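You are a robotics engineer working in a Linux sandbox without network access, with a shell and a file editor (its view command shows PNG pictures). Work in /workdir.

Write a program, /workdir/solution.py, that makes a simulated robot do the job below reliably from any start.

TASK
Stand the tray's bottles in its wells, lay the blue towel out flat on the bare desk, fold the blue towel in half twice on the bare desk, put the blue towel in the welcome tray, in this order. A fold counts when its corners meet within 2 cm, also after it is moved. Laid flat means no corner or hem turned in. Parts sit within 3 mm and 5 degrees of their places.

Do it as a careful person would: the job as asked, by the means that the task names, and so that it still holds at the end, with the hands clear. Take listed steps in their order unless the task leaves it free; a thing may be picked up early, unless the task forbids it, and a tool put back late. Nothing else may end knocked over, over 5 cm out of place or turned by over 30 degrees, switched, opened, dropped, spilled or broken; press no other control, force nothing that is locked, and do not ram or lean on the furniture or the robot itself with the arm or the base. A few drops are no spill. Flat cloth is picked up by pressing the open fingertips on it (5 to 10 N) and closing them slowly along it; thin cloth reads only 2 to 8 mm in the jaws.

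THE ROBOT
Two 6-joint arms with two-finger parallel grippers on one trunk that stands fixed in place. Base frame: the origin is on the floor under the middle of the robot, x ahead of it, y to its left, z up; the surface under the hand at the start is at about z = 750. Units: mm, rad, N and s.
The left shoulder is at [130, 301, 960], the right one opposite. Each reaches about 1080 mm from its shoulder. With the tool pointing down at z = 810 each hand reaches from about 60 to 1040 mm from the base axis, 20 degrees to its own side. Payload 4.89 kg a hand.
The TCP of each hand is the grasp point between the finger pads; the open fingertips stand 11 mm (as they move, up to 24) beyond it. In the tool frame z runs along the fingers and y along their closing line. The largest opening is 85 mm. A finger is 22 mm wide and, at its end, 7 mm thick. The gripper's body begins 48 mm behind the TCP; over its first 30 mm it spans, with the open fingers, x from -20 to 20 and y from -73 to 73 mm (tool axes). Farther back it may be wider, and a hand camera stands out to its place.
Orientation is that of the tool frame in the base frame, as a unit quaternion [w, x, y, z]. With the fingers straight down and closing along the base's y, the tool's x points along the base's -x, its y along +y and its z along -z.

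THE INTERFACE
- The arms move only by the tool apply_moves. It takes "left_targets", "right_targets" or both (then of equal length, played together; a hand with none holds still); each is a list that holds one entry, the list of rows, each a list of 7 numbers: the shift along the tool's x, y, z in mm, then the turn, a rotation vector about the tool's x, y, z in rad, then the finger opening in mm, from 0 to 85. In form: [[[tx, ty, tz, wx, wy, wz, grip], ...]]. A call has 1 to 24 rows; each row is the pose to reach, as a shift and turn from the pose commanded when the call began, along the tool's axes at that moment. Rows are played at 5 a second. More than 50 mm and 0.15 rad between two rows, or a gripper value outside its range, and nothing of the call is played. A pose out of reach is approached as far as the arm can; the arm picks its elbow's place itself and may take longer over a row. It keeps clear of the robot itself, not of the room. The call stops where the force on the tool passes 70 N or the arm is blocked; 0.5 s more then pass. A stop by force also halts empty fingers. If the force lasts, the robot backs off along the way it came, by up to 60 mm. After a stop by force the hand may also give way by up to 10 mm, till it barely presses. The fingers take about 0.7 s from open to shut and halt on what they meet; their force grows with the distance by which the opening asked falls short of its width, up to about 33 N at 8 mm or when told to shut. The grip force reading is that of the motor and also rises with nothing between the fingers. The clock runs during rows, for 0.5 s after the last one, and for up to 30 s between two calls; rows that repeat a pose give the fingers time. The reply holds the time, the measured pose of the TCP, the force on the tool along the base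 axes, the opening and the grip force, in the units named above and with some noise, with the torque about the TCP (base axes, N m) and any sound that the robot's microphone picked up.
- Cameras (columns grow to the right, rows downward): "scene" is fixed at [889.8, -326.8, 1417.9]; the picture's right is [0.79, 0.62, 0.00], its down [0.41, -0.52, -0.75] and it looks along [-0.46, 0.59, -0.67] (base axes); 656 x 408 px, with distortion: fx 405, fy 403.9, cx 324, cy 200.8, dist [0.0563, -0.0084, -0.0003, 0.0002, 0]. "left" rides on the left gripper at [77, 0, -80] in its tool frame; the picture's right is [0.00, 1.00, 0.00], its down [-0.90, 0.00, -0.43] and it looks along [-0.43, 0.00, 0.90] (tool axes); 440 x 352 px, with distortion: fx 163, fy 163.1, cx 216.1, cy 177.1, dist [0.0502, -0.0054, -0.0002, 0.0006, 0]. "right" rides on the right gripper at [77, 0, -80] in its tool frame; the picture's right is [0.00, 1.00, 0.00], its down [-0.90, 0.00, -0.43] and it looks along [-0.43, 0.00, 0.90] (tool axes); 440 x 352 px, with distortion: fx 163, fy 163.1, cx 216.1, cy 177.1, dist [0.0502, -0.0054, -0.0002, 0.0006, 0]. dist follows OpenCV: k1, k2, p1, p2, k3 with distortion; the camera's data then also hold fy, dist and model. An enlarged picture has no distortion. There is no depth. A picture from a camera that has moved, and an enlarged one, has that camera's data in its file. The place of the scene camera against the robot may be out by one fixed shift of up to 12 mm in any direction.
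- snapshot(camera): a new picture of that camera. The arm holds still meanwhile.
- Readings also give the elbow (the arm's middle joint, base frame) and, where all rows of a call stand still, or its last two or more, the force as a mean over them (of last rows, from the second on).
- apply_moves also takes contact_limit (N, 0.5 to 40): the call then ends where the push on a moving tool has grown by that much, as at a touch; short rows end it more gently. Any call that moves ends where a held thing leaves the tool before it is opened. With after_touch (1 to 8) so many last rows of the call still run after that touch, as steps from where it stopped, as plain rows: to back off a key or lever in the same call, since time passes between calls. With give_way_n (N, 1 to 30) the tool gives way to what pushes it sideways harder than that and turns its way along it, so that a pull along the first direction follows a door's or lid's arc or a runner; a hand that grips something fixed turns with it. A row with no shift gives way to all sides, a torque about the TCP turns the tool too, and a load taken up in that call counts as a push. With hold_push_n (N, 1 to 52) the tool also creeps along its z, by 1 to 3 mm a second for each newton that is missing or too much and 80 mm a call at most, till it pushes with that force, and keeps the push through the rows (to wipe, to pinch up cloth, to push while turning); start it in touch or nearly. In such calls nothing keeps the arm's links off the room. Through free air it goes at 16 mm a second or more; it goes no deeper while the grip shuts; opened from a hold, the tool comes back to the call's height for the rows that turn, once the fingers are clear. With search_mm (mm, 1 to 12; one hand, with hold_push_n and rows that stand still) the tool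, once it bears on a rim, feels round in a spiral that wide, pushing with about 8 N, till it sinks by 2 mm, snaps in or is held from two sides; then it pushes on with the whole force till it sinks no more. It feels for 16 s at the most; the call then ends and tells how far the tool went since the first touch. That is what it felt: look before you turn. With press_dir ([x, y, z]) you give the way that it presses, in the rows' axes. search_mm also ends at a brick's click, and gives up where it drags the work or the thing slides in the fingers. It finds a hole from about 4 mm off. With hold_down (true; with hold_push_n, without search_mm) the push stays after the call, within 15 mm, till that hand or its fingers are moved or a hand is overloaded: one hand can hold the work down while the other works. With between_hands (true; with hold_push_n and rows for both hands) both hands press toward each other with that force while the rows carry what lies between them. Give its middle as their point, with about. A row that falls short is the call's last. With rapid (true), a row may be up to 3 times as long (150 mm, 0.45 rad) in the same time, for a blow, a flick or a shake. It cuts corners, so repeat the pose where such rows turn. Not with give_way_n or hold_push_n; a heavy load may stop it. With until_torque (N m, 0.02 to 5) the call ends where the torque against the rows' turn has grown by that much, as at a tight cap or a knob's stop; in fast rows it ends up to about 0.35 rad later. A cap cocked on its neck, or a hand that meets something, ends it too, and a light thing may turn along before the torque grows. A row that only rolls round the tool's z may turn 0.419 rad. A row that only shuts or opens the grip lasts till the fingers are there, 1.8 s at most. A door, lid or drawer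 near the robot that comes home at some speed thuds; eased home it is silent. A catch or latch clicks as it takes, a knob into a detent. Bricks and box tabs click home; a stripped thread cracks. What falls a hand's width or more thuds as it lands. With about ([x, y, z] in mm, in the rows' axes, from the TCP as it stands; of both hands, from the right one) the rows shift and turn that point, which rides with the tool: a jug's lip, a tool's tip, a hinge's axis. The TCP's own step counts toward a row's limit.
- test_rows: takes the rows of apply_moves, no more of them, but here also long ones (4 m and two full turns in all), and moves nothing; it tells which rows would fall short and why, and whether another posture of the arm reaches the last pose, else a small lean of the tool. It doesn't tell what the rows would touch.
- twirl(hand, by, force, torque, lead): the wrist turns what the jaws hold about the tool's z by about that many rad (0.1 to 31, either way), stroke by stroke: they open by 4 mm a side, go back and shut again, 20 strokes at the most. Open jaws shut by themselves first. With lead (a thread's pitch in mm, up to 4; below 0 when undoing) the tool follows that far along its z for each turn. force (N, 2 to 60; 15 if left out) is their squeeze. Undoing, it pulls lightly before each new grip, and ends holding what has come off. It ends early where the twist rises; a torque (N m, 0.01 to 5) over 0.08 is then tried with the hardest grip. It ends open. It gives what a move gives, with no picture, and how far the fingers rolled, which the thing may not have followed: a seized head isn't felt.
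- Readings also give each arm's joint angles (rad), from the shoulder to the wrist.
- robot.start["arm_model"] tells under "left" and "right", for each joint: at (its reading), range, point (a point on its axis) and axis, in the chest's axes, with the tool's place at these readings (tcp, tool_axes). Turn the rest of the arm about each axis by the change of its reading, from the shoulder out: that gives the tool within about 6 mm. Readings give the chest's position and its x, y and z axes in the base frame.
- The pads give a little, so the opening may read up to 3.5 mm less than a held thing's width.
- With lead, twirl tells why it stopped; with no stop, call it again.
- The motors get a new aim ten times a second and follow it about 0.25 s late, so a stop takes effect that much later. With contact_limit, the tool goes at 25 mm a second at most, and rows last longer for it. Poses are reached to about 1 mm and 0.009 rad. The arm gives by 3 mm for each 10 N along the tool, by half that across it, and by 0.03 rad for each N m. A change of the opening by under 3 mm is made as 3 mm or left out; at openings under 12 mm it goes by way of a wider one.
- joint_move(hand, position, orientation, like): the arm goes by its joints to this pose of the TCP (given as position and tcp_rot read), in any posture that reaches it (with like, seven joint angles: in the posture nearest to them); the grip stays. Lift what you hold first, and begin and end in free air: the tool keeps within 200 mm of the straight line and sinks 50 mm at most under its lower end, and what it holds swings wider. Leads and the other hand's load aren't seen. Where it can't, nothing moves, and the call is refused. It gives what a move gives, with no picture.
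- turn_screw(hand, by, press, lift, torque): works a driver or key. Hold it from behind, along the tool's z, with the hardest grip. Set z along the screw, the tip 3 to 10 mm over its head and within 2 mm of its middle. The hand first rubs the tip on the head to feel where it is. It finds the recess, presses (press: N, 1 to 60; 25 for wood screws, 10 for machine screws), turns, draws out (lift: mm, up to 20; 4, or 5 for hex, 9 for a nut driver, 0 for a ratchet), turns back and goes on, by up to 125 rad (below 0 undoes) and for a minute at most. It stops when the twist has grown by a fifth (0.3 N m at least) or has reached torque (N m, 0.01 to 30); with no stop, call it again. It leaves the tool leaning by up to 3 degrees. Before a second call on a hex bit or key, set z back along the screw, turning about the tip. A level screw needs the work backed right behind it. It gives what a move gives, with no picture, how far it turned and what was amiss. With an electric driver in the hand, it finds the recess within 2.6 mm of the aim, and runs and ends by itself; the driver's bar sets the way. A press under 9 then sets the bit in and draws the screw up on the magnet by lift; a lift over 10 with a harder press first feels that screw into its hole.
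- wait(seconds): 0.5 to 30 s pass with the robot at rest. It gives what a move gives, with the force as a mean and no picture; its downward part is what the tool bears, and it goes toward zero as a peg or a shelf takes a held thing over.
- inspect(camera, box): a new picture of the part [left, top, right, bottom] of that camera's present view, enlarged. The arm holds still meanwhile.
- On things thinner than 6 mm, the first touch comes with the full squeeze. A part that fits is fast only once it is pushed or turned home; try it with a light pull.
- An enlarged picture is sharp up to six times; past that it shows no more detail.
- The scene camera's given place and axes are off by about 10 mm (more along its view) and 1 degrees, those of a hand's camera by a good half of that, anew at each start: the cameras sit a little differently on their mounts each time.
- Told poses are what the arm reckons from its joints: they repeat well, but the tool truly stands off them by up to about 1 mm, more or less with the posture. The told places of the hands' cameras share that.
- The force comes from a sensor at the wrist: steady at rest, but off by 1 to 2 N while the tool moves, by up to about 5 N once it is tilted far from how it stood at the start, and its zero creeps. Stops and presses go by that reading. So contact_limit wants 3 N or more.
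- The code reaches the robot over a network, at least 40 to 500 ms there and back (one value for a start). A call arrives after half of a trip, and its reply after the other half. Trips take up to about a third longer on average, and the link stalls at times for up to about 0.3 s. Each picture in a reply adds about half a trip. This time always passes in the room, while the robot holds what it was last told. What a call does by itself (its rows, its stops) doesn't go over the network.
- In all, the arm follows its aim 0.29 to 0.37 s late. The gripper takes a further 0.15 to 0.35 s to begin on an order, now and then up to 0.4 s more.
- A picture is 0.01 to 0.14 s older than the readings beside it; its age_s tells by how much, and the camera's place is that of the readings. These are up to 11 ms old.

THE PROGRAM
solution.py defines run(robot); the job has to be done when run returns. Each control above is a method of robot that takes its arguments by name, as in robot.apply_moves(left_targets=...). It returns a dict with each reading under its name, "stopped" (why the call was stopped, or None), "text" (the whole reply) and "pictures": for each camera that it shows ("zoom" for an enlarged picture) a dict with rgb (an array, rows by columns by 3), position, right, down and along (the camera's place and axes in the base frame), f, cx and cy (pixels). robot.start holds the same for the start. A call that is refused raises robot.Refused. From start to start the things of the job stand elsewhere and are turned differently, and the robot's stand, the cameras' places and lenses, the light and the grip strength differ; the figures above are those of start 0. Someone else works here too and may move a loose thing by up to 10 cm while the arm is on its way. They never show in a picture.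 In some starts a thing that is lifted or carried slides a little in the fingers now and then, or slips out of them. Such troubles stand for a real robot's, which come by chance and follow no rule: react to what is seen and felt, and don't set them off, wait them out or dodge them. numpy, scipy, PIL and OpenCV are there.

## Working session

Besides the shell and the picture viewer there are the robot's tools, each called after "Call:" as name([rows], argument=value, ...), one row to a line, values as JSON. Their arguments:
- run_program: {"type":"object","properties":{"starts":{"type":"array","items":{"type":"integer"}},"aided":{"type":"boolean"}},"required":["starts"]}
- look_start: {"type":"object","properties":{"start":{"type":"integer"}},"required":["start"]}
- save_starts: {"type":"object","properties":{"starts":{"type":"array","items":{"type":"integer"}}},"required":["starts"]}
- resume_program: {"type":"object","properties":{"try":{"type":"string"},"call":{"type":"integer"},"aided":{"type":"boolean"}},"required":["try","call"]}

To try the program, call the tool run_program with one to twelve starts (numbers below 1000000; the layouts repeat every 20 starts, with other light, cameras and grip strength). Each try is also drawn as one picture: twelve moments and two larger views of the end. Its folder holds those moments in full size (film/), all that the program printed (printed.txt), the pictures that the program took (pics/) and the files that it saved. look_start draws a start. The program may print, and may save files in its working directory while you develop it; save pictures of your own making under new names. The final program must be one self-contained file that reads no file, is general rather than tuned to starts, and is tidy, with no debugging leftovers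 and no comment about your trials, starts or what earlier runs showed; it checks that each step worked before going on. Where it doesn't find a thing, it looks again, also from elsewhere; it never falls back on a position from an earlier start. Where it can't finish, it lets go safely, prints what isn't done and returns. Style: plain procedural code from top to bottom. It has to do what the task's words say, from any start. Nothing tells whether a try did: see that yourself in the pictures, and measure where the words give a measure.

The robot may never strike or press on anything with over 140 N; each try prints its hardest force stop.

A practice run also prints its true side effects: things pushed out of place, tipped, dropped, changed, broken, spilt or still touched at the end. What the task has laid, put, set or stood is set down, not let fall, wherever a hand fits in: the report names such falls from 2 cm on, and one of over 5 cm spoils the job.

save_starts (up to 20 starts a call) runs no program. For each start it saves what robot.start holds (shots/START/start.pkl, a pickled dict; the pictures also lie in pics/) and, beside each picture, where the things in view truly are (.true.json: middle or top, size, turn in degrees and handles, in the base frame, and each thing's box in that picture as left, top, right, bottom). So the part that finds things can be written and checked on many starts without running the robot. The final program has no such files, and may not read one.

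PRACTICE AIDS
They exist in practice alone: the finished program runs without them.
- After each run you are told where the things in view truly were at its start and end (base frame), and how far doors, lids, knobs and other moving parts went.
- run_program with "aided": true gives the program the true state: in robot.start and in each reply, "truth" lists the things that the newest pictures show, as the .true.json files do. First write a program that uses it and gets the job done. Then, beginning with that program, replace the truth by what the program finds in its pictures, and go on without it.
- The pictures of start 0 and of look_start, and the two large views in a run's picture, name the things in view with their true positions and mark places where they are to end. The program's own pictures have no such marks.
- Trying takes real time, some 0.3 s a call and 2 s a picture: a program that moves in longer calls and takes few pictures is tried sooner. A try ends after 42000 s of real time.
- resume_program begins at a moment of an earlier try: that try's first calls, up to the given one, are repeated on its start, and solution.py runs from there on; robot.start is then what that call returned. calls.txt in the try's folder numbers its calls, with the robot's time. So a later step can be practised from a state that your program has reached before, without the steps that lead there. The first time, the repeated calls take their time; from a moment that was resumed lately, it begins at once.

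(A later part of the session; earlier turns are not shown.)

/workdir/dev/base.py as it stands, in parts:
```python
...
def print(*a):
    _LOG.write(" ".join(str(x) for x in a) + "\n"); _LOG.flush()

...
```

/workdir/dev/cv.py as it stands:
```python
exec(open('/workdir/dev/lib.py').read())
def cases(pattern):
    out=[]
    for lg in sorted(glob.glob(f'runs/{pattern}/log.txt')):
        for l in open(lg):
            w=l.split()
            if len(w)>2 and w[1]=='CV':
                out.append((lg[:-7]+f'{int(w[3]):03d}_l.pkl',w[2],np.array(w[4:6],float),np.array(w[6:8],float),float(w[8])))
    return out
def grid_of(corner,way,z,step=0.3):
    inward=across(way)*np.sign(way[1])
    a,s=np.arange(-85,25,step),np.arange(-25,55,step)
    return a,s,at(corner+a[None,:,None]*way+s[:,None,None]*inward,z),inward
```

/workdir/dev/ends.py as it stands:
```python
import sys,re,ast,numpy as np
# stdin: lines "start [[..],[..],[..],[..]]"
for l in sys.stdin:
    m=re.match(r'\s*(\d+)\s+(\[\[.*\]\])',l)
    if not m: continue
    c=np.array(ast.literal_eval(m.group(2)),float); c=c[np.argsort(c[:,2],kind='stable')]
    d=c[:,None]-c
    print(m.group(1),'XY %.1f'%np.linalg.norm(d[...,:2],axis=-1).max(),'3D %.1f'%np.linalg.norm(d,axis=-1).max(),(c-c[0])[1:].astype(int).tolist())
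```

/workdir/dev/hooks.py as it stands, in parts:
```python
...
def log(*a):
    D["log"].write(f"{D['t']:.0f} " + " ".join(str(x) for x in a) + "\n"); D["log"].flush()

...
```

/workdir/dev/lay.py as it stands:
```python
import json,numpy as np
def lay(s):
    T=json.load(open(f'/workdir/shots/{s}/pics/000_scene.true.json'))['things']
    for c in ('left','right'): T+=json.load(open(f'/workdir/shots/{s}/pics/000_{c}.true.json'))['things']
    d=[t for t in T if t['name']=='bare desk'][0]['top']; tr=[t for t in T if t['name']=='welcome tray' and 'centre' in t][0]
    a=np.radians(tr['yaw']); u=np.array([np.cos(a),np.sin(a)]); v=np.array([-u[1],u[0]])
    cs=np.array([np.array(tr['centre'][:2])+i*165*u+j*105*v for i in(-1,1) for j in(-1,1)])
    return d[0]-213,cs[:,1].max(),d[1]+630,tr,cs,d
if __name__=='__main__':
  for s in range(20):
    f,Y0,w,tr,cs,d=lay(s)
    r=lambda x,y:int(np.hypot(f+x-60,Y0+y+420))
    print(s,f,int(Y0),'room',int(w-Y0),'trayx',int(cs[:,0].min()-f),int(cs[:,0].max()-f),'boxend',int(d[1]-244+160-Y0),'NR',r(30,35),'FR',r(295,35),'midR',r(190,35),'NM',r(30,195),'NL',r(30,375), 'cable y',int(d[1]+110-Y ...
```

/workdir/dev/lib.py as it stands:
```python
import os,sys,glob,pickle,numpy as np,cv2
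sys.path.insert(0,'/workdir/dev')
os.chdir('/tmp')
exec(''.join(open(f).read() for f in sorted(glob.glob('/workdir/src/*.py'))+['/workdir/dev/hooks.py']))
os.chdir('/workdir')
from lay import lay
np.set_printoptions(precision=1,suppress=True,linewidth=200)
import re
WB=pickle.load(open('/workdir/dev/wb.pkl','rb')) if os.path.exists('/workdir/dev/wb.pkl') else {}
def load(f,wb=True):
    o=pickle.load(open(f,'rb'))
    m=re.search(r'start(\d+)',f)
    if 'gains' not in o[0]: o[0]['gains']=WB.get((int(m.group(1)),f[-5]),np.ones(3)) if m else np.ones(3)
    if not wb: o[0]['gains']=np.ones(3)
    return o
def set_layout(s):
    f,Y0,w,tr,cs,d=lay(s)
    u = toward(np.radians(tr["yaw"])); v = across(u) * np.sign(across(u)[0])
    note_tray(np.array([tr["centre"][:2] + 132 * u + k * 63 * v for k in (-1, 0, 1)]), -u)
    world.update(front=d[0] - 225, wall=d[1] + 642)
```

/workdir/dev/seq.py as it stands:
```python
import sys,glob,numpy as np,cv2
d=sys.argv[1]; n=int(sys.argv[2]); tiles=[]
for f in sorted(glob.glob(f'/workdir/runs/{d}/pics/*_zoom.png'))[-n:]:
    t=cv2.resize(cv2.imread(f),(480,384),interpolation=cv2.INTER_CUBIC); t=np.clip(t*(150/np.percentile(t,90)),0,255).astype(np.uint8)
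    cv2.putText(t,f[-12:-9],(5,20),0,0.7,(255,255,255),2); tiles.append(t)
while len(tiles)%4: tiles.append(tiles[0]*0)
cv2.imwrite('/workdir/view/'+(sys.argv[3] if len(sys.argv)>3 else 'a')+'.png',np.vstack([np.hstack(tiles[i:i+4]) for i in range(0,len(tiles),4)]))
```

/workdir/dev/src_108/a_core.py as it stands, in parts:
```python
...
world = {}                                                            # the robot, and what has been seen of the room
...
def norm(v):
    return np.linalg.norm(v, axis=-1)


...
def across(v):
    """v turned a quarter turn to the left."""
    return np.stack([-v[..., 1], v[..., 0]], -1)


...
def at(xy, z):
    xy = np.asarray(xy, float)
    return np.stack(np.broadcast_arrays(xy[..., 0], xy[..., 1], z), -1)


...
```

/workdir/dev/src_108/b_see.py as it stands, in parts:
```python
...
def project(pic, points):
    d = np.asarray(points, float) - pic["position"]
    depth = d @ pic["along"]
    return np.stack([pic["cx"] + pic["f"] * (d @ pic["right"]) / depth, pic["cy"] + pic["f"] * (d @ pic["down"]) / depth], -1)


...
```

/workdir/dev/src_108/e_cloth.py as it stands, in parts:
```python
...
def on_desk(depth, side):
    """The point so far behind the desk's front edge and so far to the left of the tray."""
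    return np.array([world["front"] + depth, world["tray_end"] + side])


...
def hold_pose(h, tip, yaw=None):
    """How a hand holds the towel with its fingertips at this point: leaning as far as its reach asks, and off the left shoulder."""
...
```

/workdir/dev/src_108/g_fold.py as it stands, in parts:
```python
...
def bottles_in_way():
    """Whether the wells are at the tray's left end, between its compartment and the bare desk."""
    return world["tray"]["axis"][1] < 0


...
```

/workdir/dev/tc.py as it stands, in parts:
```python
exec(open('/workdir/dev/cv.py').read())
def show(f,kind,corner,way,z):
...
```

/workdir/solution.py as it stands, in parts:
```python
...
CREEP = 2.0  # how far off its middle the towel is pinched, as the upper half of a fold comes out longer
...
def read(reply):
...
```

```bash
cd /workdir && cmp solution.py dev/solution_108.py && echo same && cat > dev/ends_108.txt <<'EOF'
669 [[693.0, 247.0, 760.0], [695.0, 248.0, 780.0], [699.0, 243.0, 771.0], [699.0, 247.0, 766.0]]
672 [[642.0, 239.0, 759.0], [645.0, 240.0, 781.0], [646.0, 240.0, 771.0], [646.0, 240.0, 765.0]]
667 [[642.0, 296.0, 759.0], [661.0, 286.0, 776.0], [657.0, 292.0, 767.0], [657.0, 299.0, 761.0]]
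677 [[647.0, 247.0, 759.0], [649.0, 246.0, 779.0], [647.0, 242.0, 772.0], [652.0, 254.0, 765.0]]
678 [[630.0, 71.0, 759.0], [628.0, 75.0, 777.0], [631.0, 74.0, 771.0], [633.0, 80.0, 765.0]]
660 [[650.0, 250.0, 764.0], [651.0, 248.0, 771.0], [647.0, 249.0, 778.0], [639.0, 252.0, 759.0]]
662 [[697.0, 237.0, 759.0], [705.0, 230.0, 779.0], [702.0, 237.0, 770.0], [706.0, 245.0, 761.0]]
663 [[718.0, 136.0, 759.0], [717.0, 137.0, 778.0], [721.0, 134.0, 771.0], [723.0, 136.0, 765.0]]
664 [[642.0, 196.0, 759.0], [646.0, 195.0, 777.0], [648.0, 189.0, 771.0], [647.0, 196.0, 765.0]]
665 [[649.0, 242.0, 759.0], [650.0, 235.0, 778.0], [647.0, 238.0, 772.0], [652.0, 242.0, 764.0]]
670 [[705.0, 181.0, 765.0], [707.0, 186.0, 771.0], [702.0, 185.0, 781.0], [709.0, 180.0, 759.0]]
675 [[622.0, 205.0, 759.0], [624.0, 206.0, 776.0], [628.0, 199.0, 770.0], [628.0, 204.0, 765.0]]
EOF
python3 dev/ends.py < dev/ends_108.txt; for s in 669 667 670 675; do echo "# $s"; cat runs/108_start$s/printed.txt; done; python3 dev/seq.py 108_start667 12 a
```

```text
same
669 XY 7.2 3D 20.1 [[6, 0, 6], [6, -4, 11], [2, 1, 20]]
672 XY 4.1 3D 22.2 [[4, 1, 6], [4, 1, 12], [3, 1, 22]]
667 XY 21.5 3D 27.4 [[15, 3, 2], [15, -4, 8], [19, -10, 17]]
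677 XY 13.0 3D 20.1 [[5, 7, 6], [0, -5, 13], [2, -1, 20]]
678 XY 9.5 3D 18.5 [[3, 9, 6], [1, 3, 12], [-2, 4, 18]]
660 XY 12.6 3D 20.8 [[11, -2, 5], [12, -4, 12], [8, -3, 19]]
662 XY 15.0 3D 23.5 [[9, 8, 2], [5, 0, 11], [8, -7, 20]]
663 XY 6.1 3D 19.1 [[5, 0, 6], [3, -2, 12], [-1, 1, 19]]
664 XY 9.2 3D 18.5 [[5, 0, 6], [6, -7, 12], [4, -1, 18]]
665 XY 7.3 3D 20.3 [[3, 0, 5], [-2, -4, 13], [1, -7, 19]]
670 XY 8.6 3D 23.6 [[-4, 1, 6], [-2, 6, 12], [-7, 5, 22]]
675 XY 8.5 3D 17.1 [[6, -1, 6], [6, -6, 11], [2, 1, 17]]
# 669
Setback: stopped in row 2 (right hand): the held thing left the tool; the commanded pose is now the measured one
Done.
# 667
Setback: stopped in row 1 (left hand): the held thing left the tool; the commanded pose is now the measured one
Done.
# 670
Setback: the first fold is askew
Setback: stopped in row 1 (right hand): the held thing left the tool; the commanded pose is now the measured one
Done.
# 675
Setback: stopped in row 1 (right hand): the held thing left the tool; the commanded pose is now the measured one
Done.
```

View /workdir/view/a.png

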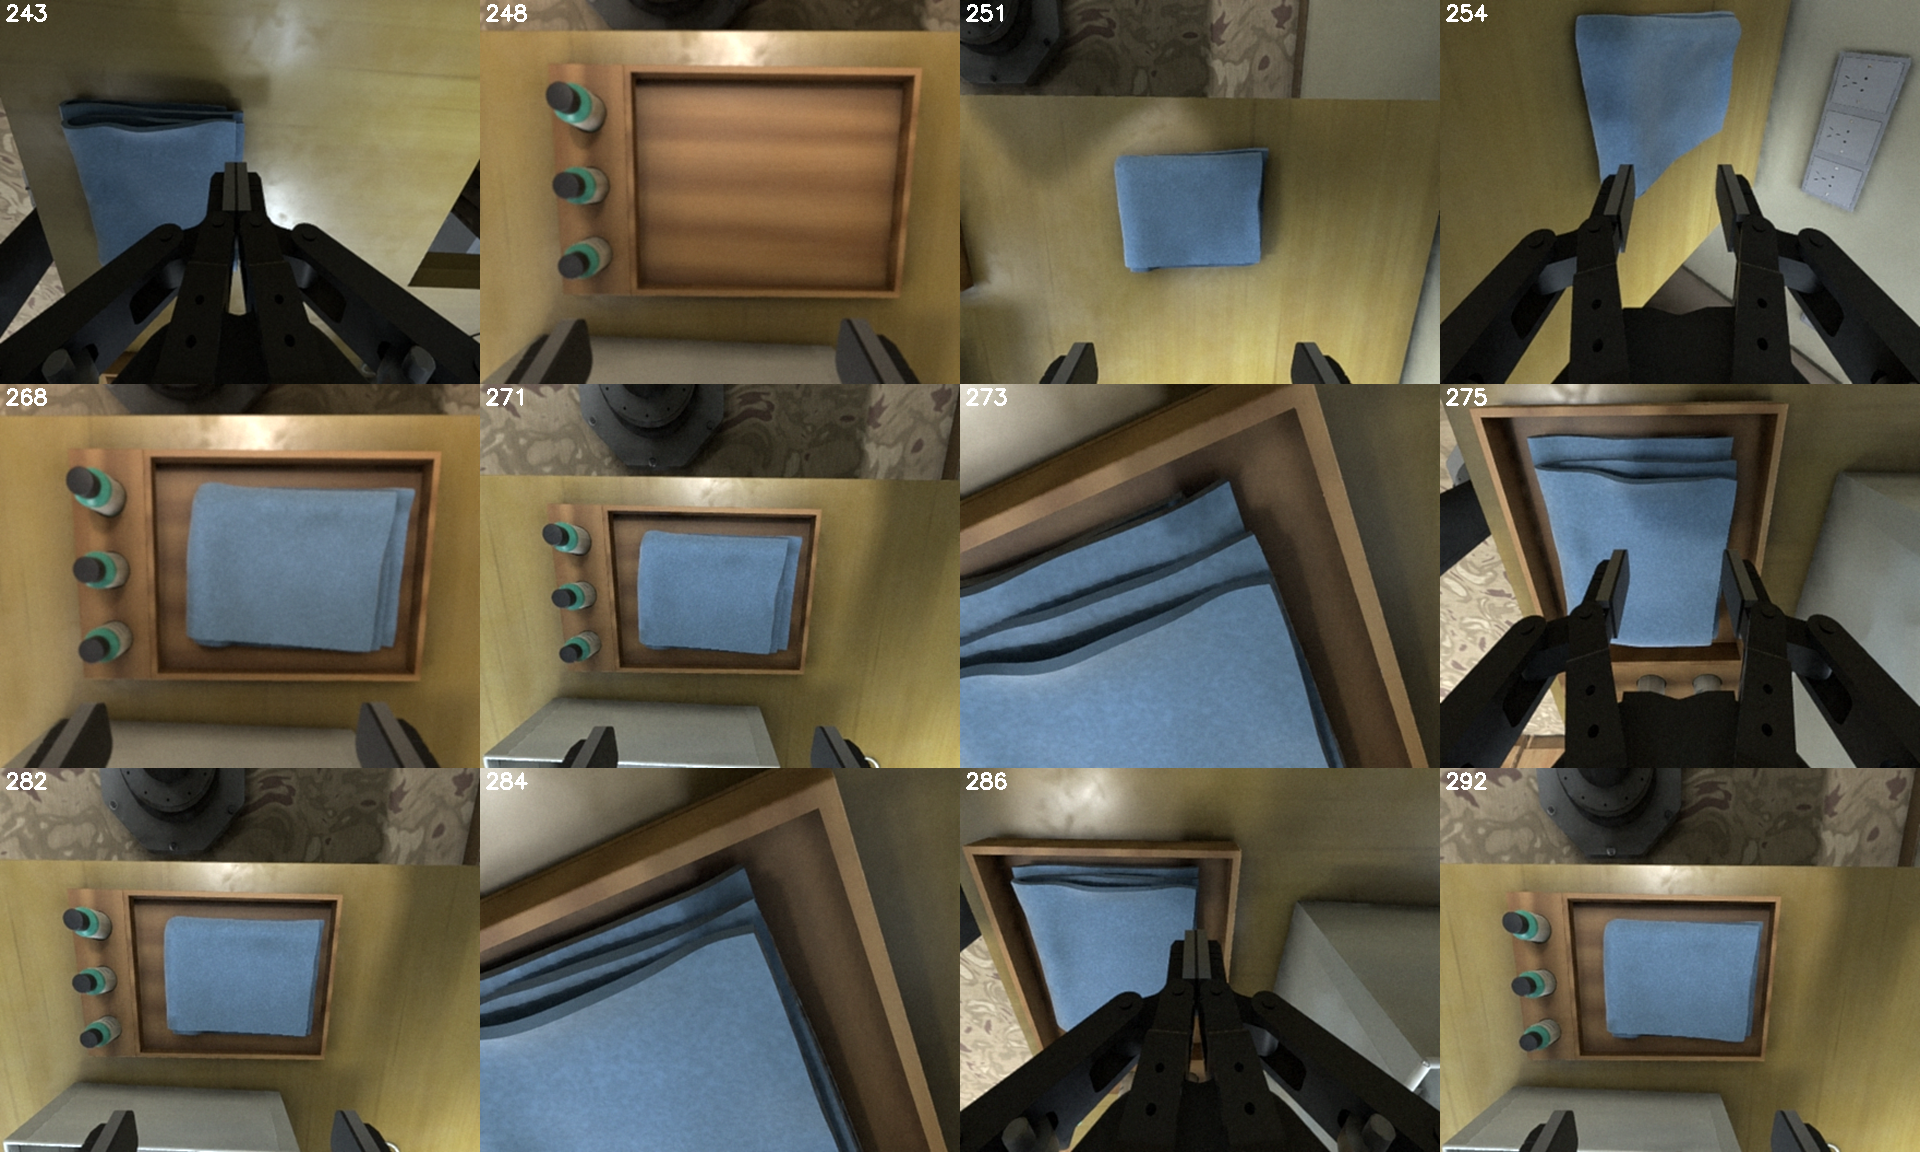

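```bash
cd /workdir && cat > dev/ovh.py <<'EOF'
import glob,re,numpy as np,collections,ast
np.set_printoptions(precision=1,suppress=True,linewidth=200)
R=collections.defaultdict(list)
for d in sorted(glob.glob('runs/*')):
    try: L=open(d+'/log.txt').read(); S=open(d+'/solution.py').read()
    except Exception: continue
    c=re.search(r'^CREEP = ([\d.]+)',S,re.M)
    if not c: continue
    for m in re.finditer(r'FOLD1 .*widths (\[.*?\]) .*top-bottom (\[.*?\]) (\[.*?\])',L):
        w,a,b=map(ast.literal_eval,m.groups())
        if max(map(abs,a+b))<25: R[c.group(1)].append((int(d.split('start')[1])%20,*a,*b,*w))
for k,v in R.items():
    v=np.array(v); print('CREEP',k,len(v),'right',v[:,1:3].mean(0),v[:,1:3].std(0),'left',v[:,3:5].mean(0),v[:,3:5].std(0),'left across pct',np.percentile(v[:,4],[2,10,25,50,75,90,98]))
    if len(v)>40:
        for l in range(20): print('  layout',l,sorted(v[v[:,0]==l,4].tolist()))
EOF
python3 dev/ovh.py; cat dev/creep.py | head -30
```

```text
CREEP 2.0 123 right [-0.4 -5.5] [3.1 4.6] left [-1.  -5.3] [3.4 6.6] left across pct [-13.6 -11.   -9.   -6.   -5.   -2.2  14.6]
  layout 0 [-7, -7, -7, -6, -5]
  layout 1 [-12, -11, -9, -8, -7, -6]
  layout 2 [-7, -7, -7, -6, -5, -5]
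  layout 3 [-8, -8, -7, -6, -5]
  layout 4 [-8, -8, -5, -4, -4]
  layout 5 [-9, -5, -4, 14]
  layout 6 [-10, -9, -7, -7, -7, -5]
  layout 7 [-15, -11, -11, -8, -7, -6, -5, 9, 11, 12, 15]
  layout 8 [-11, -5, -4, -3, 11]
  layout 9 [-11, -7, -6, -6, -5]
  layout 10 [-22, -9, -8, -7, -6, -6, -5]
  layout 11 [-9, -7, -4, -3]
  layout 12 [-10, -7, -6, -5, 12, 12, 17, 17]
  layout 13 [-11, -10, -9, -5, 13]
  layout 14 [-6, -5, -4]
  layout 15 [-10, -7, -5, -5, -5, -3]
  layout 16 [-10, -5, -2]
  layout 17 [-13, -10, -9, -8, -7, -6, -6, -6, -6, -6, -5, -4]
  layout 18 [-14, -12, -12, -11, -10, -10, -10, -9, -7, -7, -5, -4, 12]
  layout 19 [-10, -8, -5, -4]
exec(open('/workdir/dev/lib.py').read())
R=[]
for d in sorted(glob.glob('runs/*')):
    if d[5:8]<'060' or not os.path.exists(d+'/log.txt'): continue
    for l in open(d+'/log.txt'):
        m=re.search(r'FOLD1 call (\d+).*top-bottom \[(-?\d+), (-?\d+)\] \[(-?\d+), (-?\d+)\]',l)
        if not m: continue
        n=int(m.group(1))
        fs=[f for f in sorted(glob.glob(d+'/*.pkl')) if int(os.path.basename(f).split('_')[0])<n]
        if not fs: continue
        pic,tr,hd,w=load(fs[-1])
        if hd['left']['p'][2]>900 or hd['right']['p'][2]>900: continue
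        C=np.array([t for t in tr if t['name']=='blue towel'][0]['own_corners'])[:,:2]
        C=C[np.argsort(C[:,1])]
        out=[]
        for h,c in (('right',C[:2]),('left',C[2:])):
            tip=(hd[h]['p']+tip_length(36)*hd[h]['R'][:,2])[:2]
            c=c[np.argsort(c[:,0])]; u=unit(c[1]-c[0])
            out+=[(tip-c.mean(0))@u,abs((tip-c.mean(0))@across(u)),norm(c[1]-c[0])]
        R.append((d[5:],*out,int(m.group(3)),int(m.group(5))))
for r in sorted(R,key=lambda r:r[4]): print('%s  R off %.1f in %.0f side %.0f   L off %.1f in %.0f side %.0f  -> R %d L %d'%r)
```

```bash
cd /workdir && for s in 669 667 670 675; do echo "# $s"; grep -n -i "left the tool\|stopped" runs/108_start$s/calls.txt | grep -v "changed by" | cut -c1-160 | head; done; sed -n 90,204p src/d_bottles.py
```

```text
# 669
# 667
# 670
# 675
    move("right", hand["right"]["p"] + 2 * UP)
    grip_bottle()


def free_spots(others):
    """Places in the compartment, those with the most room first."""
    spots = [compartment() + tray_axes() @ offset for offset in product((-55, -25, 0, 25, 55), (-45, 0, 45))]
    return sorted(spots, key=lambda s: norm(s - compartment()) / 4 - min([norm(s - other) for other in others] + [110]))


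def set_down_at(spot, R):
    """Lifts the held bottle over the rim, turns it and lowers it till it touches."""
    travel({"right": [(at(hand["right"]["p"], 855), None, None), (at(spot, 855), R, None)]}, speed=120)
    touch_down("right", TRAY_FLOOR + 15)
    open_and_rise()


def stand_up(middle, way, others):
    """Takes a lying bottle aslant and stands it; where it lies awkwardly, lays it handier first."""
    slant = down(heading(way), 0.85, heading(-way))
    grip = at(middle + 6 * way, TRAY_FLOOR + 25)
    if reaches("right", grip + 120 * UP, slant) and fits("right", grip, slant, others) and abs(heading(way) + 0.5) < 1.6:
        for spot, yaw in product(free_spots(others), (0, -0.5, 0.5, -1)):
            R, p = down(yaw, np.pi / 2 - 0.85, yaw), at(spot, TRAY_FLOOR + 48)
            if fits("right", p + 4 * UP, R, others):
                take_lying(grip[:2], slant)
                return set_down_at(spot, R)
    handy = heading(world["tray"]["axis"] * -np.sign(world["tray"]["axis"][1]))
    turn = wrap(handy - heading(way))
    yaw = min((wrap(heading(way), np.pi) + k * np.pi for k in (-1, 0, 1)), key=lambda y: abs(y + turn / 2 + 0.3))
    take_lying(middle, down(np.clip(yaw, -2, 1.6)))
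    set_down_at(free_spots(others)[0], down(np.clip(yaw + turn, -2, 1.6)))


def held_well(pic):
    """Whether the bottle's foot shows where it should under the jaws."""
    depths = np.arange(10, 100.0)
    front = hand["right"]["p"] + at([BOTTLE_WIDTH / 2, 0], depths) @ hand["right"]["R"].T
    green = depths[sample(pic, bottle_masks(pic)[0].astype(float), front) > 0.5]
    log("held", green.max() if len(green) else None, held_truth())  # dev
    return len(green) > 0 and abs(green.max() - BOTTLE_GRIP) < 12 and hand["right"]["opening"] > BOTTLE_WIDTH - 2


def carry_to(well, others):
    """Brings the held bottle beside the well and looks at both; gives the well's middle, or None if either has shifted."""
    axis = world["tray"]["axis"]
    start, beside = hand["right"]["p"][:2], well + 56 * axis
    crowded = any(norm(np.linspace(start, beside, 20) - other).min() < 62 for other in others)
    z = TRAY_FLOOR + BOTTLE_GRIP + (100 if crowded else 55)
    R = down(wrap(heading(axis) - np.pi / 2, np.pi))
    travel({"right": [(at(start, z), None, None), (at(beside, z), R, None)]}, speed=120, rest=1)
    pic = picture("right", [116, 105, 316, 265])
    seen = [w for w in empty_wells(pic) if norm(w - well) < 12]
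    log("well seen", [(w - well).round(1) for w in seen], hands())  # dev
    return seen[0] if held_well(pic) and seen else None


def seat_bottle(well):
    """Lowers the held bottle into the well, letting the well's mouth guide it; False if it stays outside."""
    over, seated = TRAY_RIM + BOTTLE_GRIP + 14, TRAY_RIM + tip_length(BOTTLE_WIDTH) + 2
    for miss in ([0, 0], [3.5, 0], [-3.5, 0], [0, 3.5], [0, -3.5]):
        travel({"right": [rise("right", over), (at(well + miss, max(over, hand["right"]["p"][2])), None, None)]}, speed=80, rest=1)
        if touch_down("right", seated):
            route({"right": [(None, None, None)]}, rest=12, hold_push_n=6, give_way_n=1)
        log("seat", hands(), held_truth())  # dev
        if hand["right"]["opening"] < BOTTLE_WIDTH - 2:
            return False
        if hand["right"]["p"][2] < seated + 5:
            move("right", at(hand["right"]["p"], seated + 1))
            return True
    return False


def put_bottle_back(others):
    """Stands the held bottle in the compartment, wherever the tray is now."""
    travel({"right": [rise("right", 880)]}, speed=120)
    if hand["right"]["opening"] > 10:
        wells = wells_in(overview("left", world["tray"]["middle"] + [40, 290]))
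        park("left")
        if wells is not None:
            note_tray(wells, world["tray"]["axis"])
        spot = min(free_spots(others)[:4], key=lambda s: norm(s - hand["right"]["p"][:2]))
        move("right", at(spot, 880), speed=120)
        touch_down("right", TRAY_FLOOR + 35)


def stand_bottles():
    """Stands the bottles in the wells till a picture shows a cap over each; a bottle that gives trouble is left for later."""
    make_way("right")
    for attempt in range(30):
        empty, others = look_at_tray()
        if not empty:
            return
        others.sort(key=lambda b: (b - empty[-1]) @ world["tray"]["axis"])
        bottle = others.pop(attempt // 4 % len(others))
        pic = look_at("right", at(bottle, CAP_LEVEL), 190, 95)
        free = [cap for cap in caps(pic) if norm(world["tray"]["wells"] - on_level(pic, cap, CAP_LEVEL)).min() > 10]
        cap = min(free, key=lambda c: norm(on_level(pic, c, CAP_LEVEL) - bottle), default=None)
        if cap is None:
            continue
        try:
            lying = lying_bottle(pic, cap)
            if lying:
                log("lying", rel(lying[0]), lying[1].round(2))  # dev
                stand_up(*lying, others)
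                continue
            take_standing(pic, on_level(pic, cap, CAP_LEVEL), others)
            well = carry_to(empty[-1], others)
            if well is None or not seat_bottle(well):
                put_bottle_back(others)
        except Trouble as trouble:
            print("Setback:", trouble)
            log("trouble", trouble)  # dev
        open_and_rise()
    raise Trouble("not every well holds a bottle")
```

```bash
cd /workdir && python3 dev/creep.py > /tmp/creep.txt; awk '{print $1,$4,$6,$8,$11,$13,$15,$18,$20}' /tmp/creep.txt | sort -k9,9n | column -t | awk 'NR<=22 || NR>112'; python3 - <<'EOF'
import numpy as np
np.set_printoptions(precision=2,suppress=True)
A=np.array([[float(l.split()[i]) for i in (3,5,7,10,12,14,17,19)] for l in open('/tmp/creep.txt')])
print(len(A))
for name,i,j in (('R',0,6),('L',3,7)):
    m=(A[:,j]<3)&(A[:,j]>-20)&(abs(A[:,i])<15)
    X=np.c_[np.ones(m.sum()),A[m,i],A[m,i+1]-18,A[m,i+2]-295]
    c=np.linalg.lstsq(X,A[m,j],rcond=None)[0]; print(name,m.sum(),c,'sd',A[m,j].std(),(A[m,j]-X@c).std(),'off',A[m,i].mean(),A[m,i].std())
EOF
```

```text
119
R 113 [-6.72  0.46  0.21  0.19] sd 2.5487647475955164 2.2718601207677818 off 1.6699115044247788 2.147642665509606
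L 106 [-7.49  0.16 -0.21 -0.  ] sd 2.4798224537096183 2.4472222675914588 off 1.886792452830189 1.4584222200784354bash: column: command not found
```

```bash
cd /workdir && cat > dev/sheet.py <<'EOF'
import sys,glob,numpy as np,cv2
rows=[]
for spec in sys.argv[1:]:
    d,a,b=spec.split(':'); tiles=[]
    for f in sorted(glob.glob(f'/workdir/runs/{d}/pics/*_zoom.png'))[int(a):int(b)]:
        t=cv2.resize(cv2.imread(f),(180,144),interpolation=cv2.INTER_AREA); t=np.clip(t*(150/np.percentile(t,90)),0,255).astype(np.uint8)
        cv2.putText(t,d[-3:]+':'+f[-12:-9],(3,12),0,0.4,(255,255,255),1); tiles.append(t)
    while len(tiles)%10: tiles.append(tiles[0]*0)
    rows+=[np.hstack(tiles[i:i+10]) for i in range(0,len(tiles),10)]
cv2.imwrite('/workdir/view/a.png',np.vstack(rows))
EOF
python3 dev/sheet.py 108_start669:13:43 108_start675:13:43 108_start667:13:43
```

```text
(no output)
```

View /workdir/view/a.png

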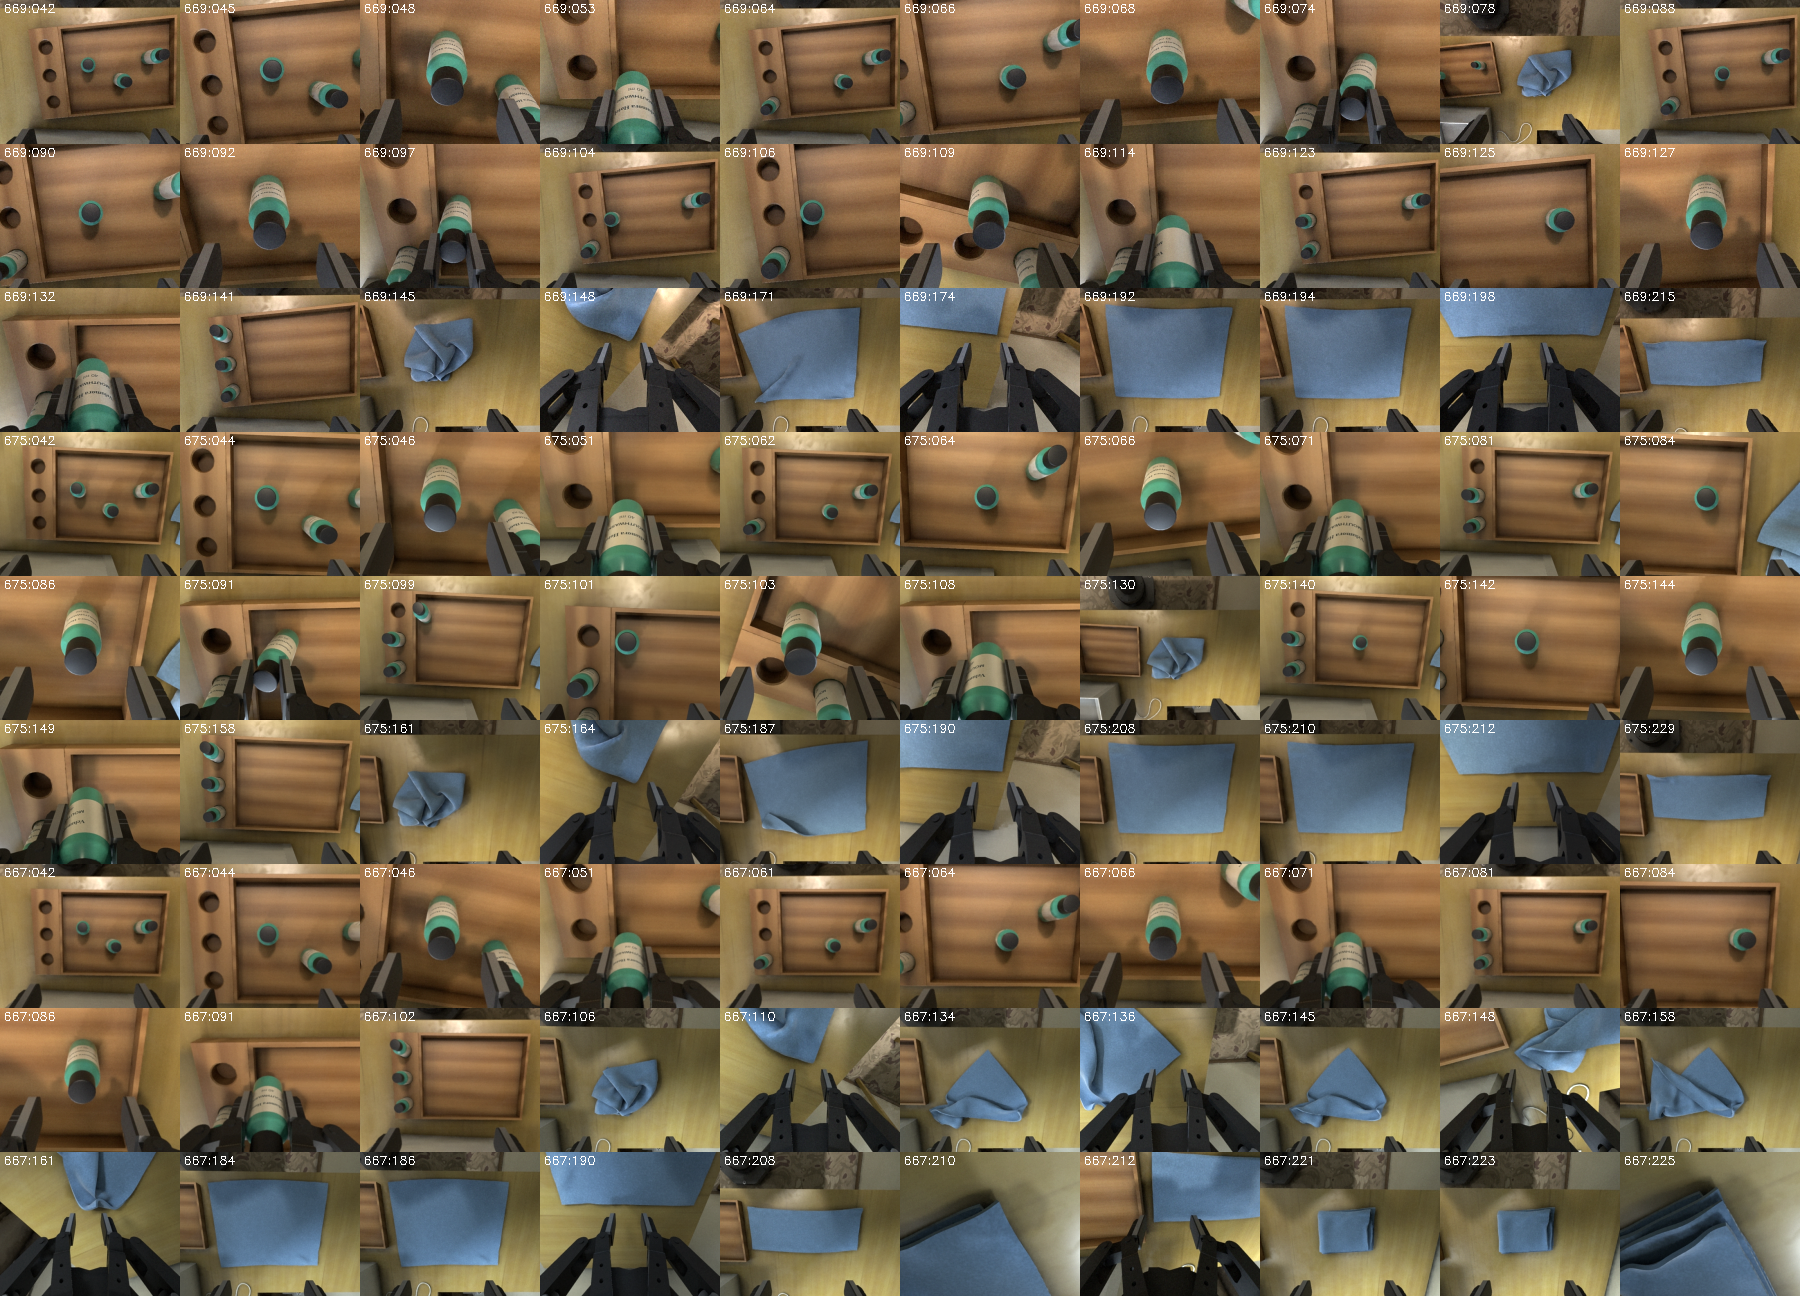

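```bash
cd /workdir && cat > dev/ovh2.py <<'EOF'
exec(open('/workdir/dev/lib.py').read())
import ast,collections
F=collections.defaultdict(list); T=collections.defaultdict(list); K=collections.defaultdict(list); U=collections.defaultdict(list); FR=collections.defaultdict(list)
for d in sorted(glob.glob('runs/*')):
    if d[5:8]<'091' or not os.path.exists(d+'/log.txt'): continue
    lay_=int(d.split('start')[1])%20; L=open(d+'/log.txt').read()
    for m in re.finditer(r'FOLD1 .*top-bottom (\[.*?\]) (\[.*?\])',L):
        a,b=map(ast.literal_eval,m.groups())
        if -20<b[1]<3: F[lay_].append(-b[1])
        if -20<a[1]<3: FR[lay_].append(-a[1])
    for kind,DD in (('desk',K),('tray',T)):
        ms=re.findall(r'CV '+kind+r' .*\n.*STACK .* true (\[\[.*\]\]) z',L)
        if ms:
            c=np.array(ast.literal_eval(ms[-1]))
            if abs(c[0,1]-c[1,1])<25: DD[lay_].append(int(c[0,1]))
for f in glob.glob('dev/ends_*.txt'):
    for l in open(f):
        s,c=l.split(' ',1); c=np.array(ast.literal_eval(c)); c=c[np.argsort(c[:,2])]; U[int(s)%20].append(int(c[1,0]-c[0,0]))
rows=[]
for l in range(20):
    set_layout(l)
    out=[]
    for h,side in (('left',408),('right',45)):
        p,R,_=hold_pose(h,at(on_desk(75,side),768)); out.append(round(float(np.arctan2(R[0,2],-R[2,2])),2))
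    rows.append((out,l,round(world['front']),round(world['tray_end']),bool(bottles_in_way()),'F',round(np.mean(F[l]),1),'FR',round(np.mean(FR[l]),1),'desk',sorted(K[l]),'tray',sorted(T[l]),'unaided',sorted(U[l])))
for r in sorted(rows): print(*r)
EOF
python3 dev/ovh2.py
```

```text
[0.0, 0.06] 1 340 382 False F 8.5 FR 7.5 desk [6, 7, 8, 9] tray [3, 3, 3, 7] unaided [4, 4]
[0.0, 0.07] 19 390 322 False F 4.5 FR 6.5 desk [4, 5] tray [0, 3] unaided [4]
[0.0, 0.08] 0 440 275 False F 6.3 FR 6.3 desk [-1, 5, 6] tray [0, 0, 2] unaided [3, 4, 11]
[0.0, 0.08] 4 440 220 False F 6.2 FR 4.8 desk [4, 6, 6, 7] tray [-1, -1, 1, 5] unaided [2, 5, 7]
[0.0, 0.08] 5 440 271 False F 4.5 FR 6.3 desk [-1, 6] tray [-2, 3] unaided [3, 4, 8]
[0.0, 0.08] 6 490 323 False F 7.8 FR 3.7 desk [5, 7, 8] tray [-1, 0, 2] unaided [7]
[0.0, 0.08] 7 440 322 False F 9.5 FR 6.5 desk [-1, 0, 6, 8, 9, 13] tray [-1, -1, 5, 5, 6, 7] unaided [4, 12, 15]
[0.0, 0.08] 9 490 278 False F 5.7 FR 3.2 desk [-8, -1, 5] tray [-1, 0, 1] unaided [5, 6]
[0.0, 0.08] 11 340 104 False F 3.5 FR 5.0 desk [2, 3] tray [-6, -3] unaided [4]
[0.0, 0.08] 12 440 271 False F 6.0 FR 6.4 desk [0, 0, 4, 5, 6] tray [0, 0, 0, 3, 15] unaided [4, 4, 8]
[0.0, 0.08] 13 390 205 False F 10.0 FR 9.0 desk [1] tray [-9] unaided [2, 4]
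[0.0, 0.08] 14 440 219 False F 5.5 FR 7.5 desk [3, 3, 5] tray [-1, 2, 3] unaided [3]
[0.0, 0.08] 15 390 240 False F 6.2 FR 7.8 desk [0, 4, 4, 10] tray [1, 2, 5, 9] unaided [4, 6, 7]
[0.0, 0.08] 18 390 207 True F 8.4 FR 10.4 desk [2, 4, 6, 7, 8, 10, 11, 11, 16] tray [-2, -1, -1, 1, 3, 5, 5, 7, 9] unaided [-5, -3, 3, 3]
[0.0, 0.09] 2 490 273 False F 6.0 FR 6.4 desk [-1, 4, 5, 6, 6] tray [0, 1, 3, 3, 5] unaided [3, 6, 9]
[0.0, 0.09] 3 490 174 False F 6.5 FR 5.5 desk [0, 4, 5, 9] tray [-3, -1, 4, 9] unaided [5, 5, 5]
[0.0, 0.09] 8 440 171 False F 6.3 FR 7.5 desk [0, 10, 17] tray [1, 1] unaided [6, 14]
[0.0, 0.09] 10 490 209 False F 6.6 FR 7.0 desk [5, 5, 6, 6, 7] tray [-1, 3, 4, 5, 5] unaided [-4, 4]
[0.0, 0.09] 16 490 173 False F 6.0 FR 6.0 desk [0, 9] tray [0, 5] unaided [4, 6]
[0.0, 0.1] 17 440 373 True F 6.7 FR 6.0 desk [-1, 0, 0, 5, 7, 8, 10, 11] tray [-11, -6, -3, -3, -3, -1, -1, 1] unaided [-4, 1, 3, 5]
```

```bash
cd /workdir && cat > dev/ovh3.py <<'EOF'
exec(open('/workdir/dev/cv.py').read())
R=[]
for f,kind,corner,way,z in cases('09[8-9]*')+cases('10[0-6]*'):
    if kind!=sys.argv[1]: continue
    try: pic,tr,hd,w=load(f)
    except Exception: continue
    C=np.array([t for t in tr if t['name']=='blue towel'][0]['own_corners']); C=C[norm(C[:,:2]-corner)<60]; C=C[np.argsort(C[:,2])]
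    if len(C)<2: continue
    d=(C[0,:2]-C[1,:2])@np.c_[way,across(way)]
    R.append((d[1],d[0],f,pic,C))
R.sort(key=lambda r:-r[0]); print(len(R),[round(r[0]) for r in R])
ims=[]
for o,a,f,pic,C in R[:16]+R[20:52:4]:
    im=np.ascontiguousarray(pic['rgb'][:,:,::-1]); im=(np.clip(im/np.percentile(im,95),0,1)**0.7*230).astype(np.uint8)
    u,v=project(pic,C[1]).round().astype(int).ravel()[:2]
    im=cv2.resize(cv2.getRectSubPix(im,(150,110),(float(u-35),float(v+15))),None,fx=2,fy=2,interpolation=cv2.INTER_CUBIC)
    q=(project(pic,C[0]).ravel()[:2]-[u-35-74.5,v+15-54.5])*2
    cv2.circle(im,tuple(q.round().astype(int).tolist()),2,(0,0,255),-1)
    cv2.putText(im,f'{f[5:8]}_{f[14:17]} over {o:.0f} along {a:.0f}',(3,212),0,0.45,(0,255,255),1); ims.append(im)
while len(ims)%6: ims.append(ims[0]*0)
cv2.imwrite('view/a.png',np.vstack([np.hstack(ims[i:i+6]) for i in range(0,len(ims),6)]))
EOF
python3 dev/ovh3.py f1l
```

```text
70 [15, 12, 12, 11, 11, 10, 10, 10, 10, 10, 10, 9, 9, 9, 9, 9, 8, 8, 8, 8, 7, 7, 7, 7, 7, 7, 7, 7, 7, 7, 7, 7, 6, 6, 6, 6, 6, 6, 6, 6, 6, 5, 5, 5, 5, 5, 5, 5, 5, 5, 5, 5, 5, 5, 4, 4, 4, 4, 4, 3, 3, -9, -11, -11, -12, -12, -12, -13, -14, -51]
```

View /workdir/view/a.png

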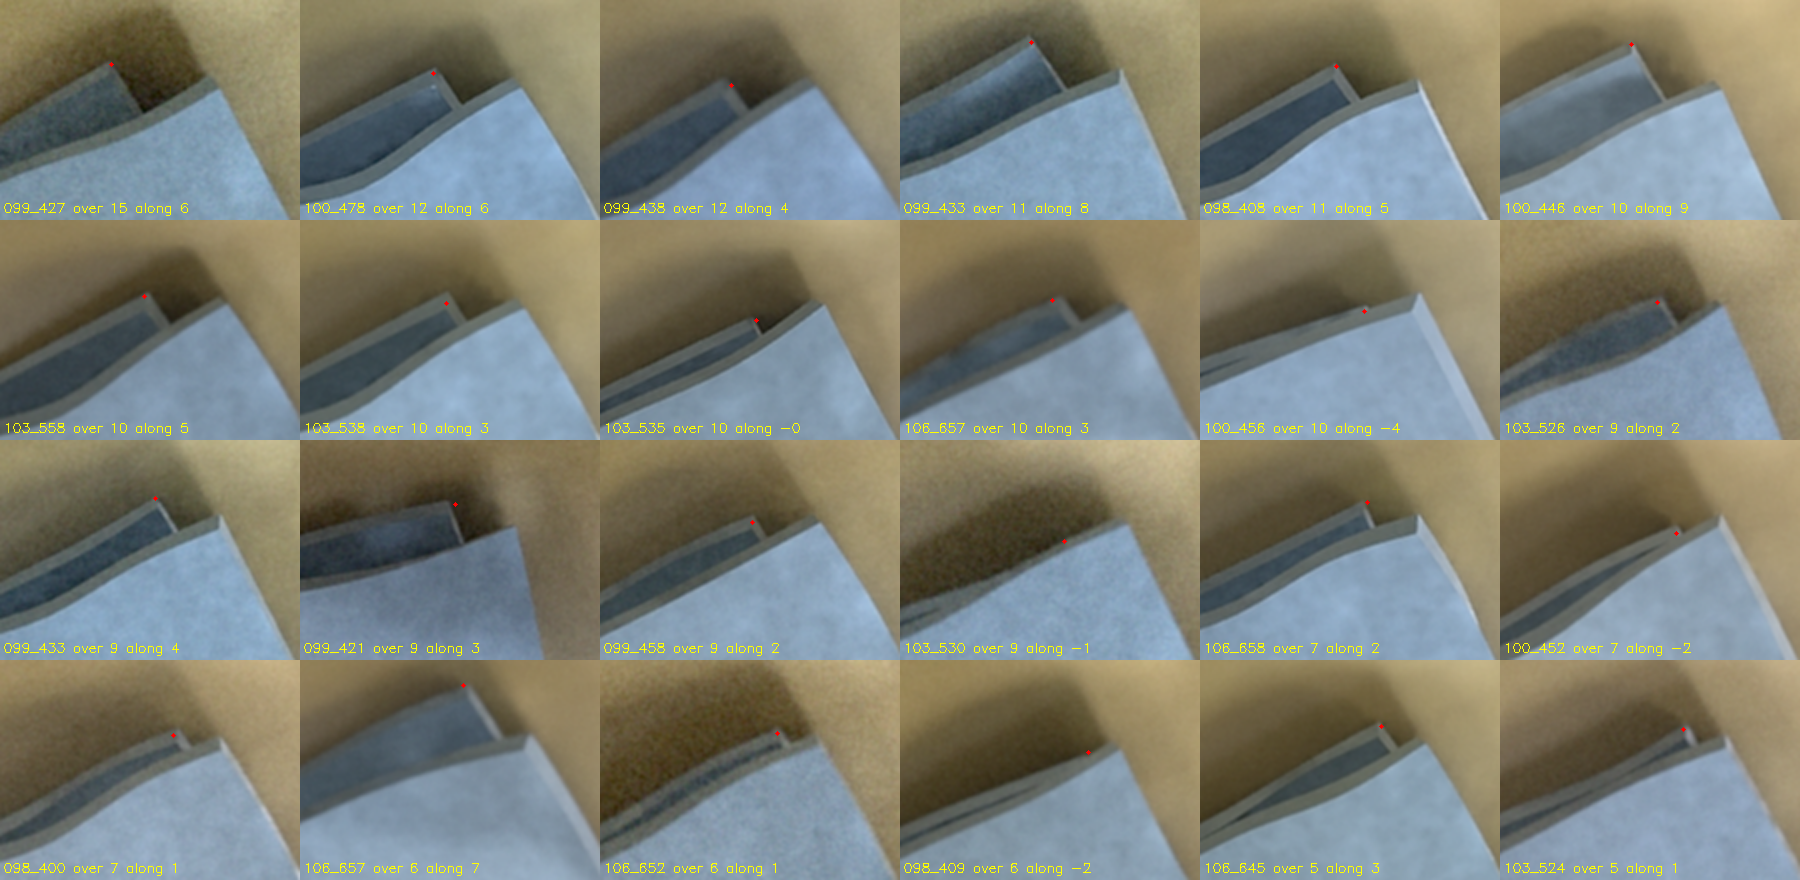

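```bash
cd /workdir && cat runs/108_start667/pics/210_zoom.json; echo; cat > dev/ovh4.py <<'EOF'
import sys,glob,json,numpy as np,cv2
rows=[]
for d in sys.argv[1:]:
    T=[]
    for f in sorted(glob.glob(f'/workdir/runs/{d}/pics/*_zoom.png')):
        j=json.load(open(f[:-3]+'json'))
        if not(660<j['f']<690): continue
        im=cv2.imread(f); im=(np.clip(im/np.percentile(im,95),0,1)**0.7*230).astype(np.uint8)[10:210,90:350].copy()
        cv2.putText(im,d[-3:]+':'+f[-12:-9],(3,195),0,0.45,(0,255,255),1); T.append(im)
    T=T[-7:]
    while len(T)<7: T.append(np.zeros((200,260,3),np.uint8))
    rows.append(np.hstack(T))
cv2.imwrite('/workdir/view/a.png',np.vstack(rows))
EOF
for f in dev/ends_*.txt; do python3 dev/ends.py < $f; done | awk '$3>11.5'; python3 dev/ovh4.py 108_start667 104_start608 108_start660 108_start662 104_start607 105_start627
```

```text
{"position": [671.5, 804.1, 917.6], "right": [0.9093, -0.4161, -0.0005], "down": [-0.3112, -0.681, 0.6629], "along": [-0.2762, -0.6026, -0.7487], "f": 581.3, "cx": 220.5, "cy": 270.4, "age_s": 0.021}
300 XY 15.8 3D 19.0 [[3, 1, 6], [-4, 4, 11], [5, -9, 16]]
303 XY 13.5 3D 20.5 [[5, 2, 6], [-1, 2, 11], [9, -7, 17]]
304 XY 12.0 3D 19.9 [[2, 7, 6], [-2, 2, 14], [3, -5, 19]]
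305 XY 12.5 3D 20.1 [[4, 4, 6], [1, 0, 11], [10, -7, 16]]
317 XY 12.5 3D 22.8 [[-4, 11, 1], [-6, 9, 16], [2, 0, 20]]
318 XY 16.8 3D 20.6 [[-5, 16, 6], [-6, 8, 12], [-8, 6, 18]]
618 XY 11.7 3D 23.2 [[-3, 6, 6], [-1, 1, 12], [-10, 6, 20]]
608 XY 24.5 3D 27.3 [[14, -2, 1], [24, -5, 12], [14, -13, 16]]
604 XY 12.1 3D 21.3 [[7, 1, 6], [2, -10, 12], [2, -7, 20]]
605 XY 12.1 3D 21.7 [[8, 0, 5], [4, -5, 12], [5, -11, 18]]
612 XY 12.8 3D 20.5 [[8, 0, 6], [10, -8, 11], [3, -7, 19]]
613 XY 15.0 3D 21.2 [[2, 8, 4], [1, -1, 12], [1, -7, 19]]
627 XY 12.6 3D 20.2 [[12, -3, 3], [12, -4, 13], [7, -6, 18]]
629 XY 20.6 3D 20.6 [[5, -2, 6], [-15, 3, 7], [0, -1, 18]]
639 XY 13.2 3D 23.2 [[4, 6, 5], [-3, 4, 13], [2, -7, 22]]
667 XY 21.5 3D 27.4 [[15, 3, 2], [15, -4, 8], [19, -10, 17]]
677 XY 13.0 3D 20.1 [[5, 7, 6], [0, -5, 13], [2, -1, 20]]
660 XY 12.6 3D 20.8 [[11, -2, 5], [12, -4, 12], [8, -3, 19]]
662 XY 15.0 3D 23.5 [[9, 8, 2], [5, 0, 11], [8, -7, 20]]
```

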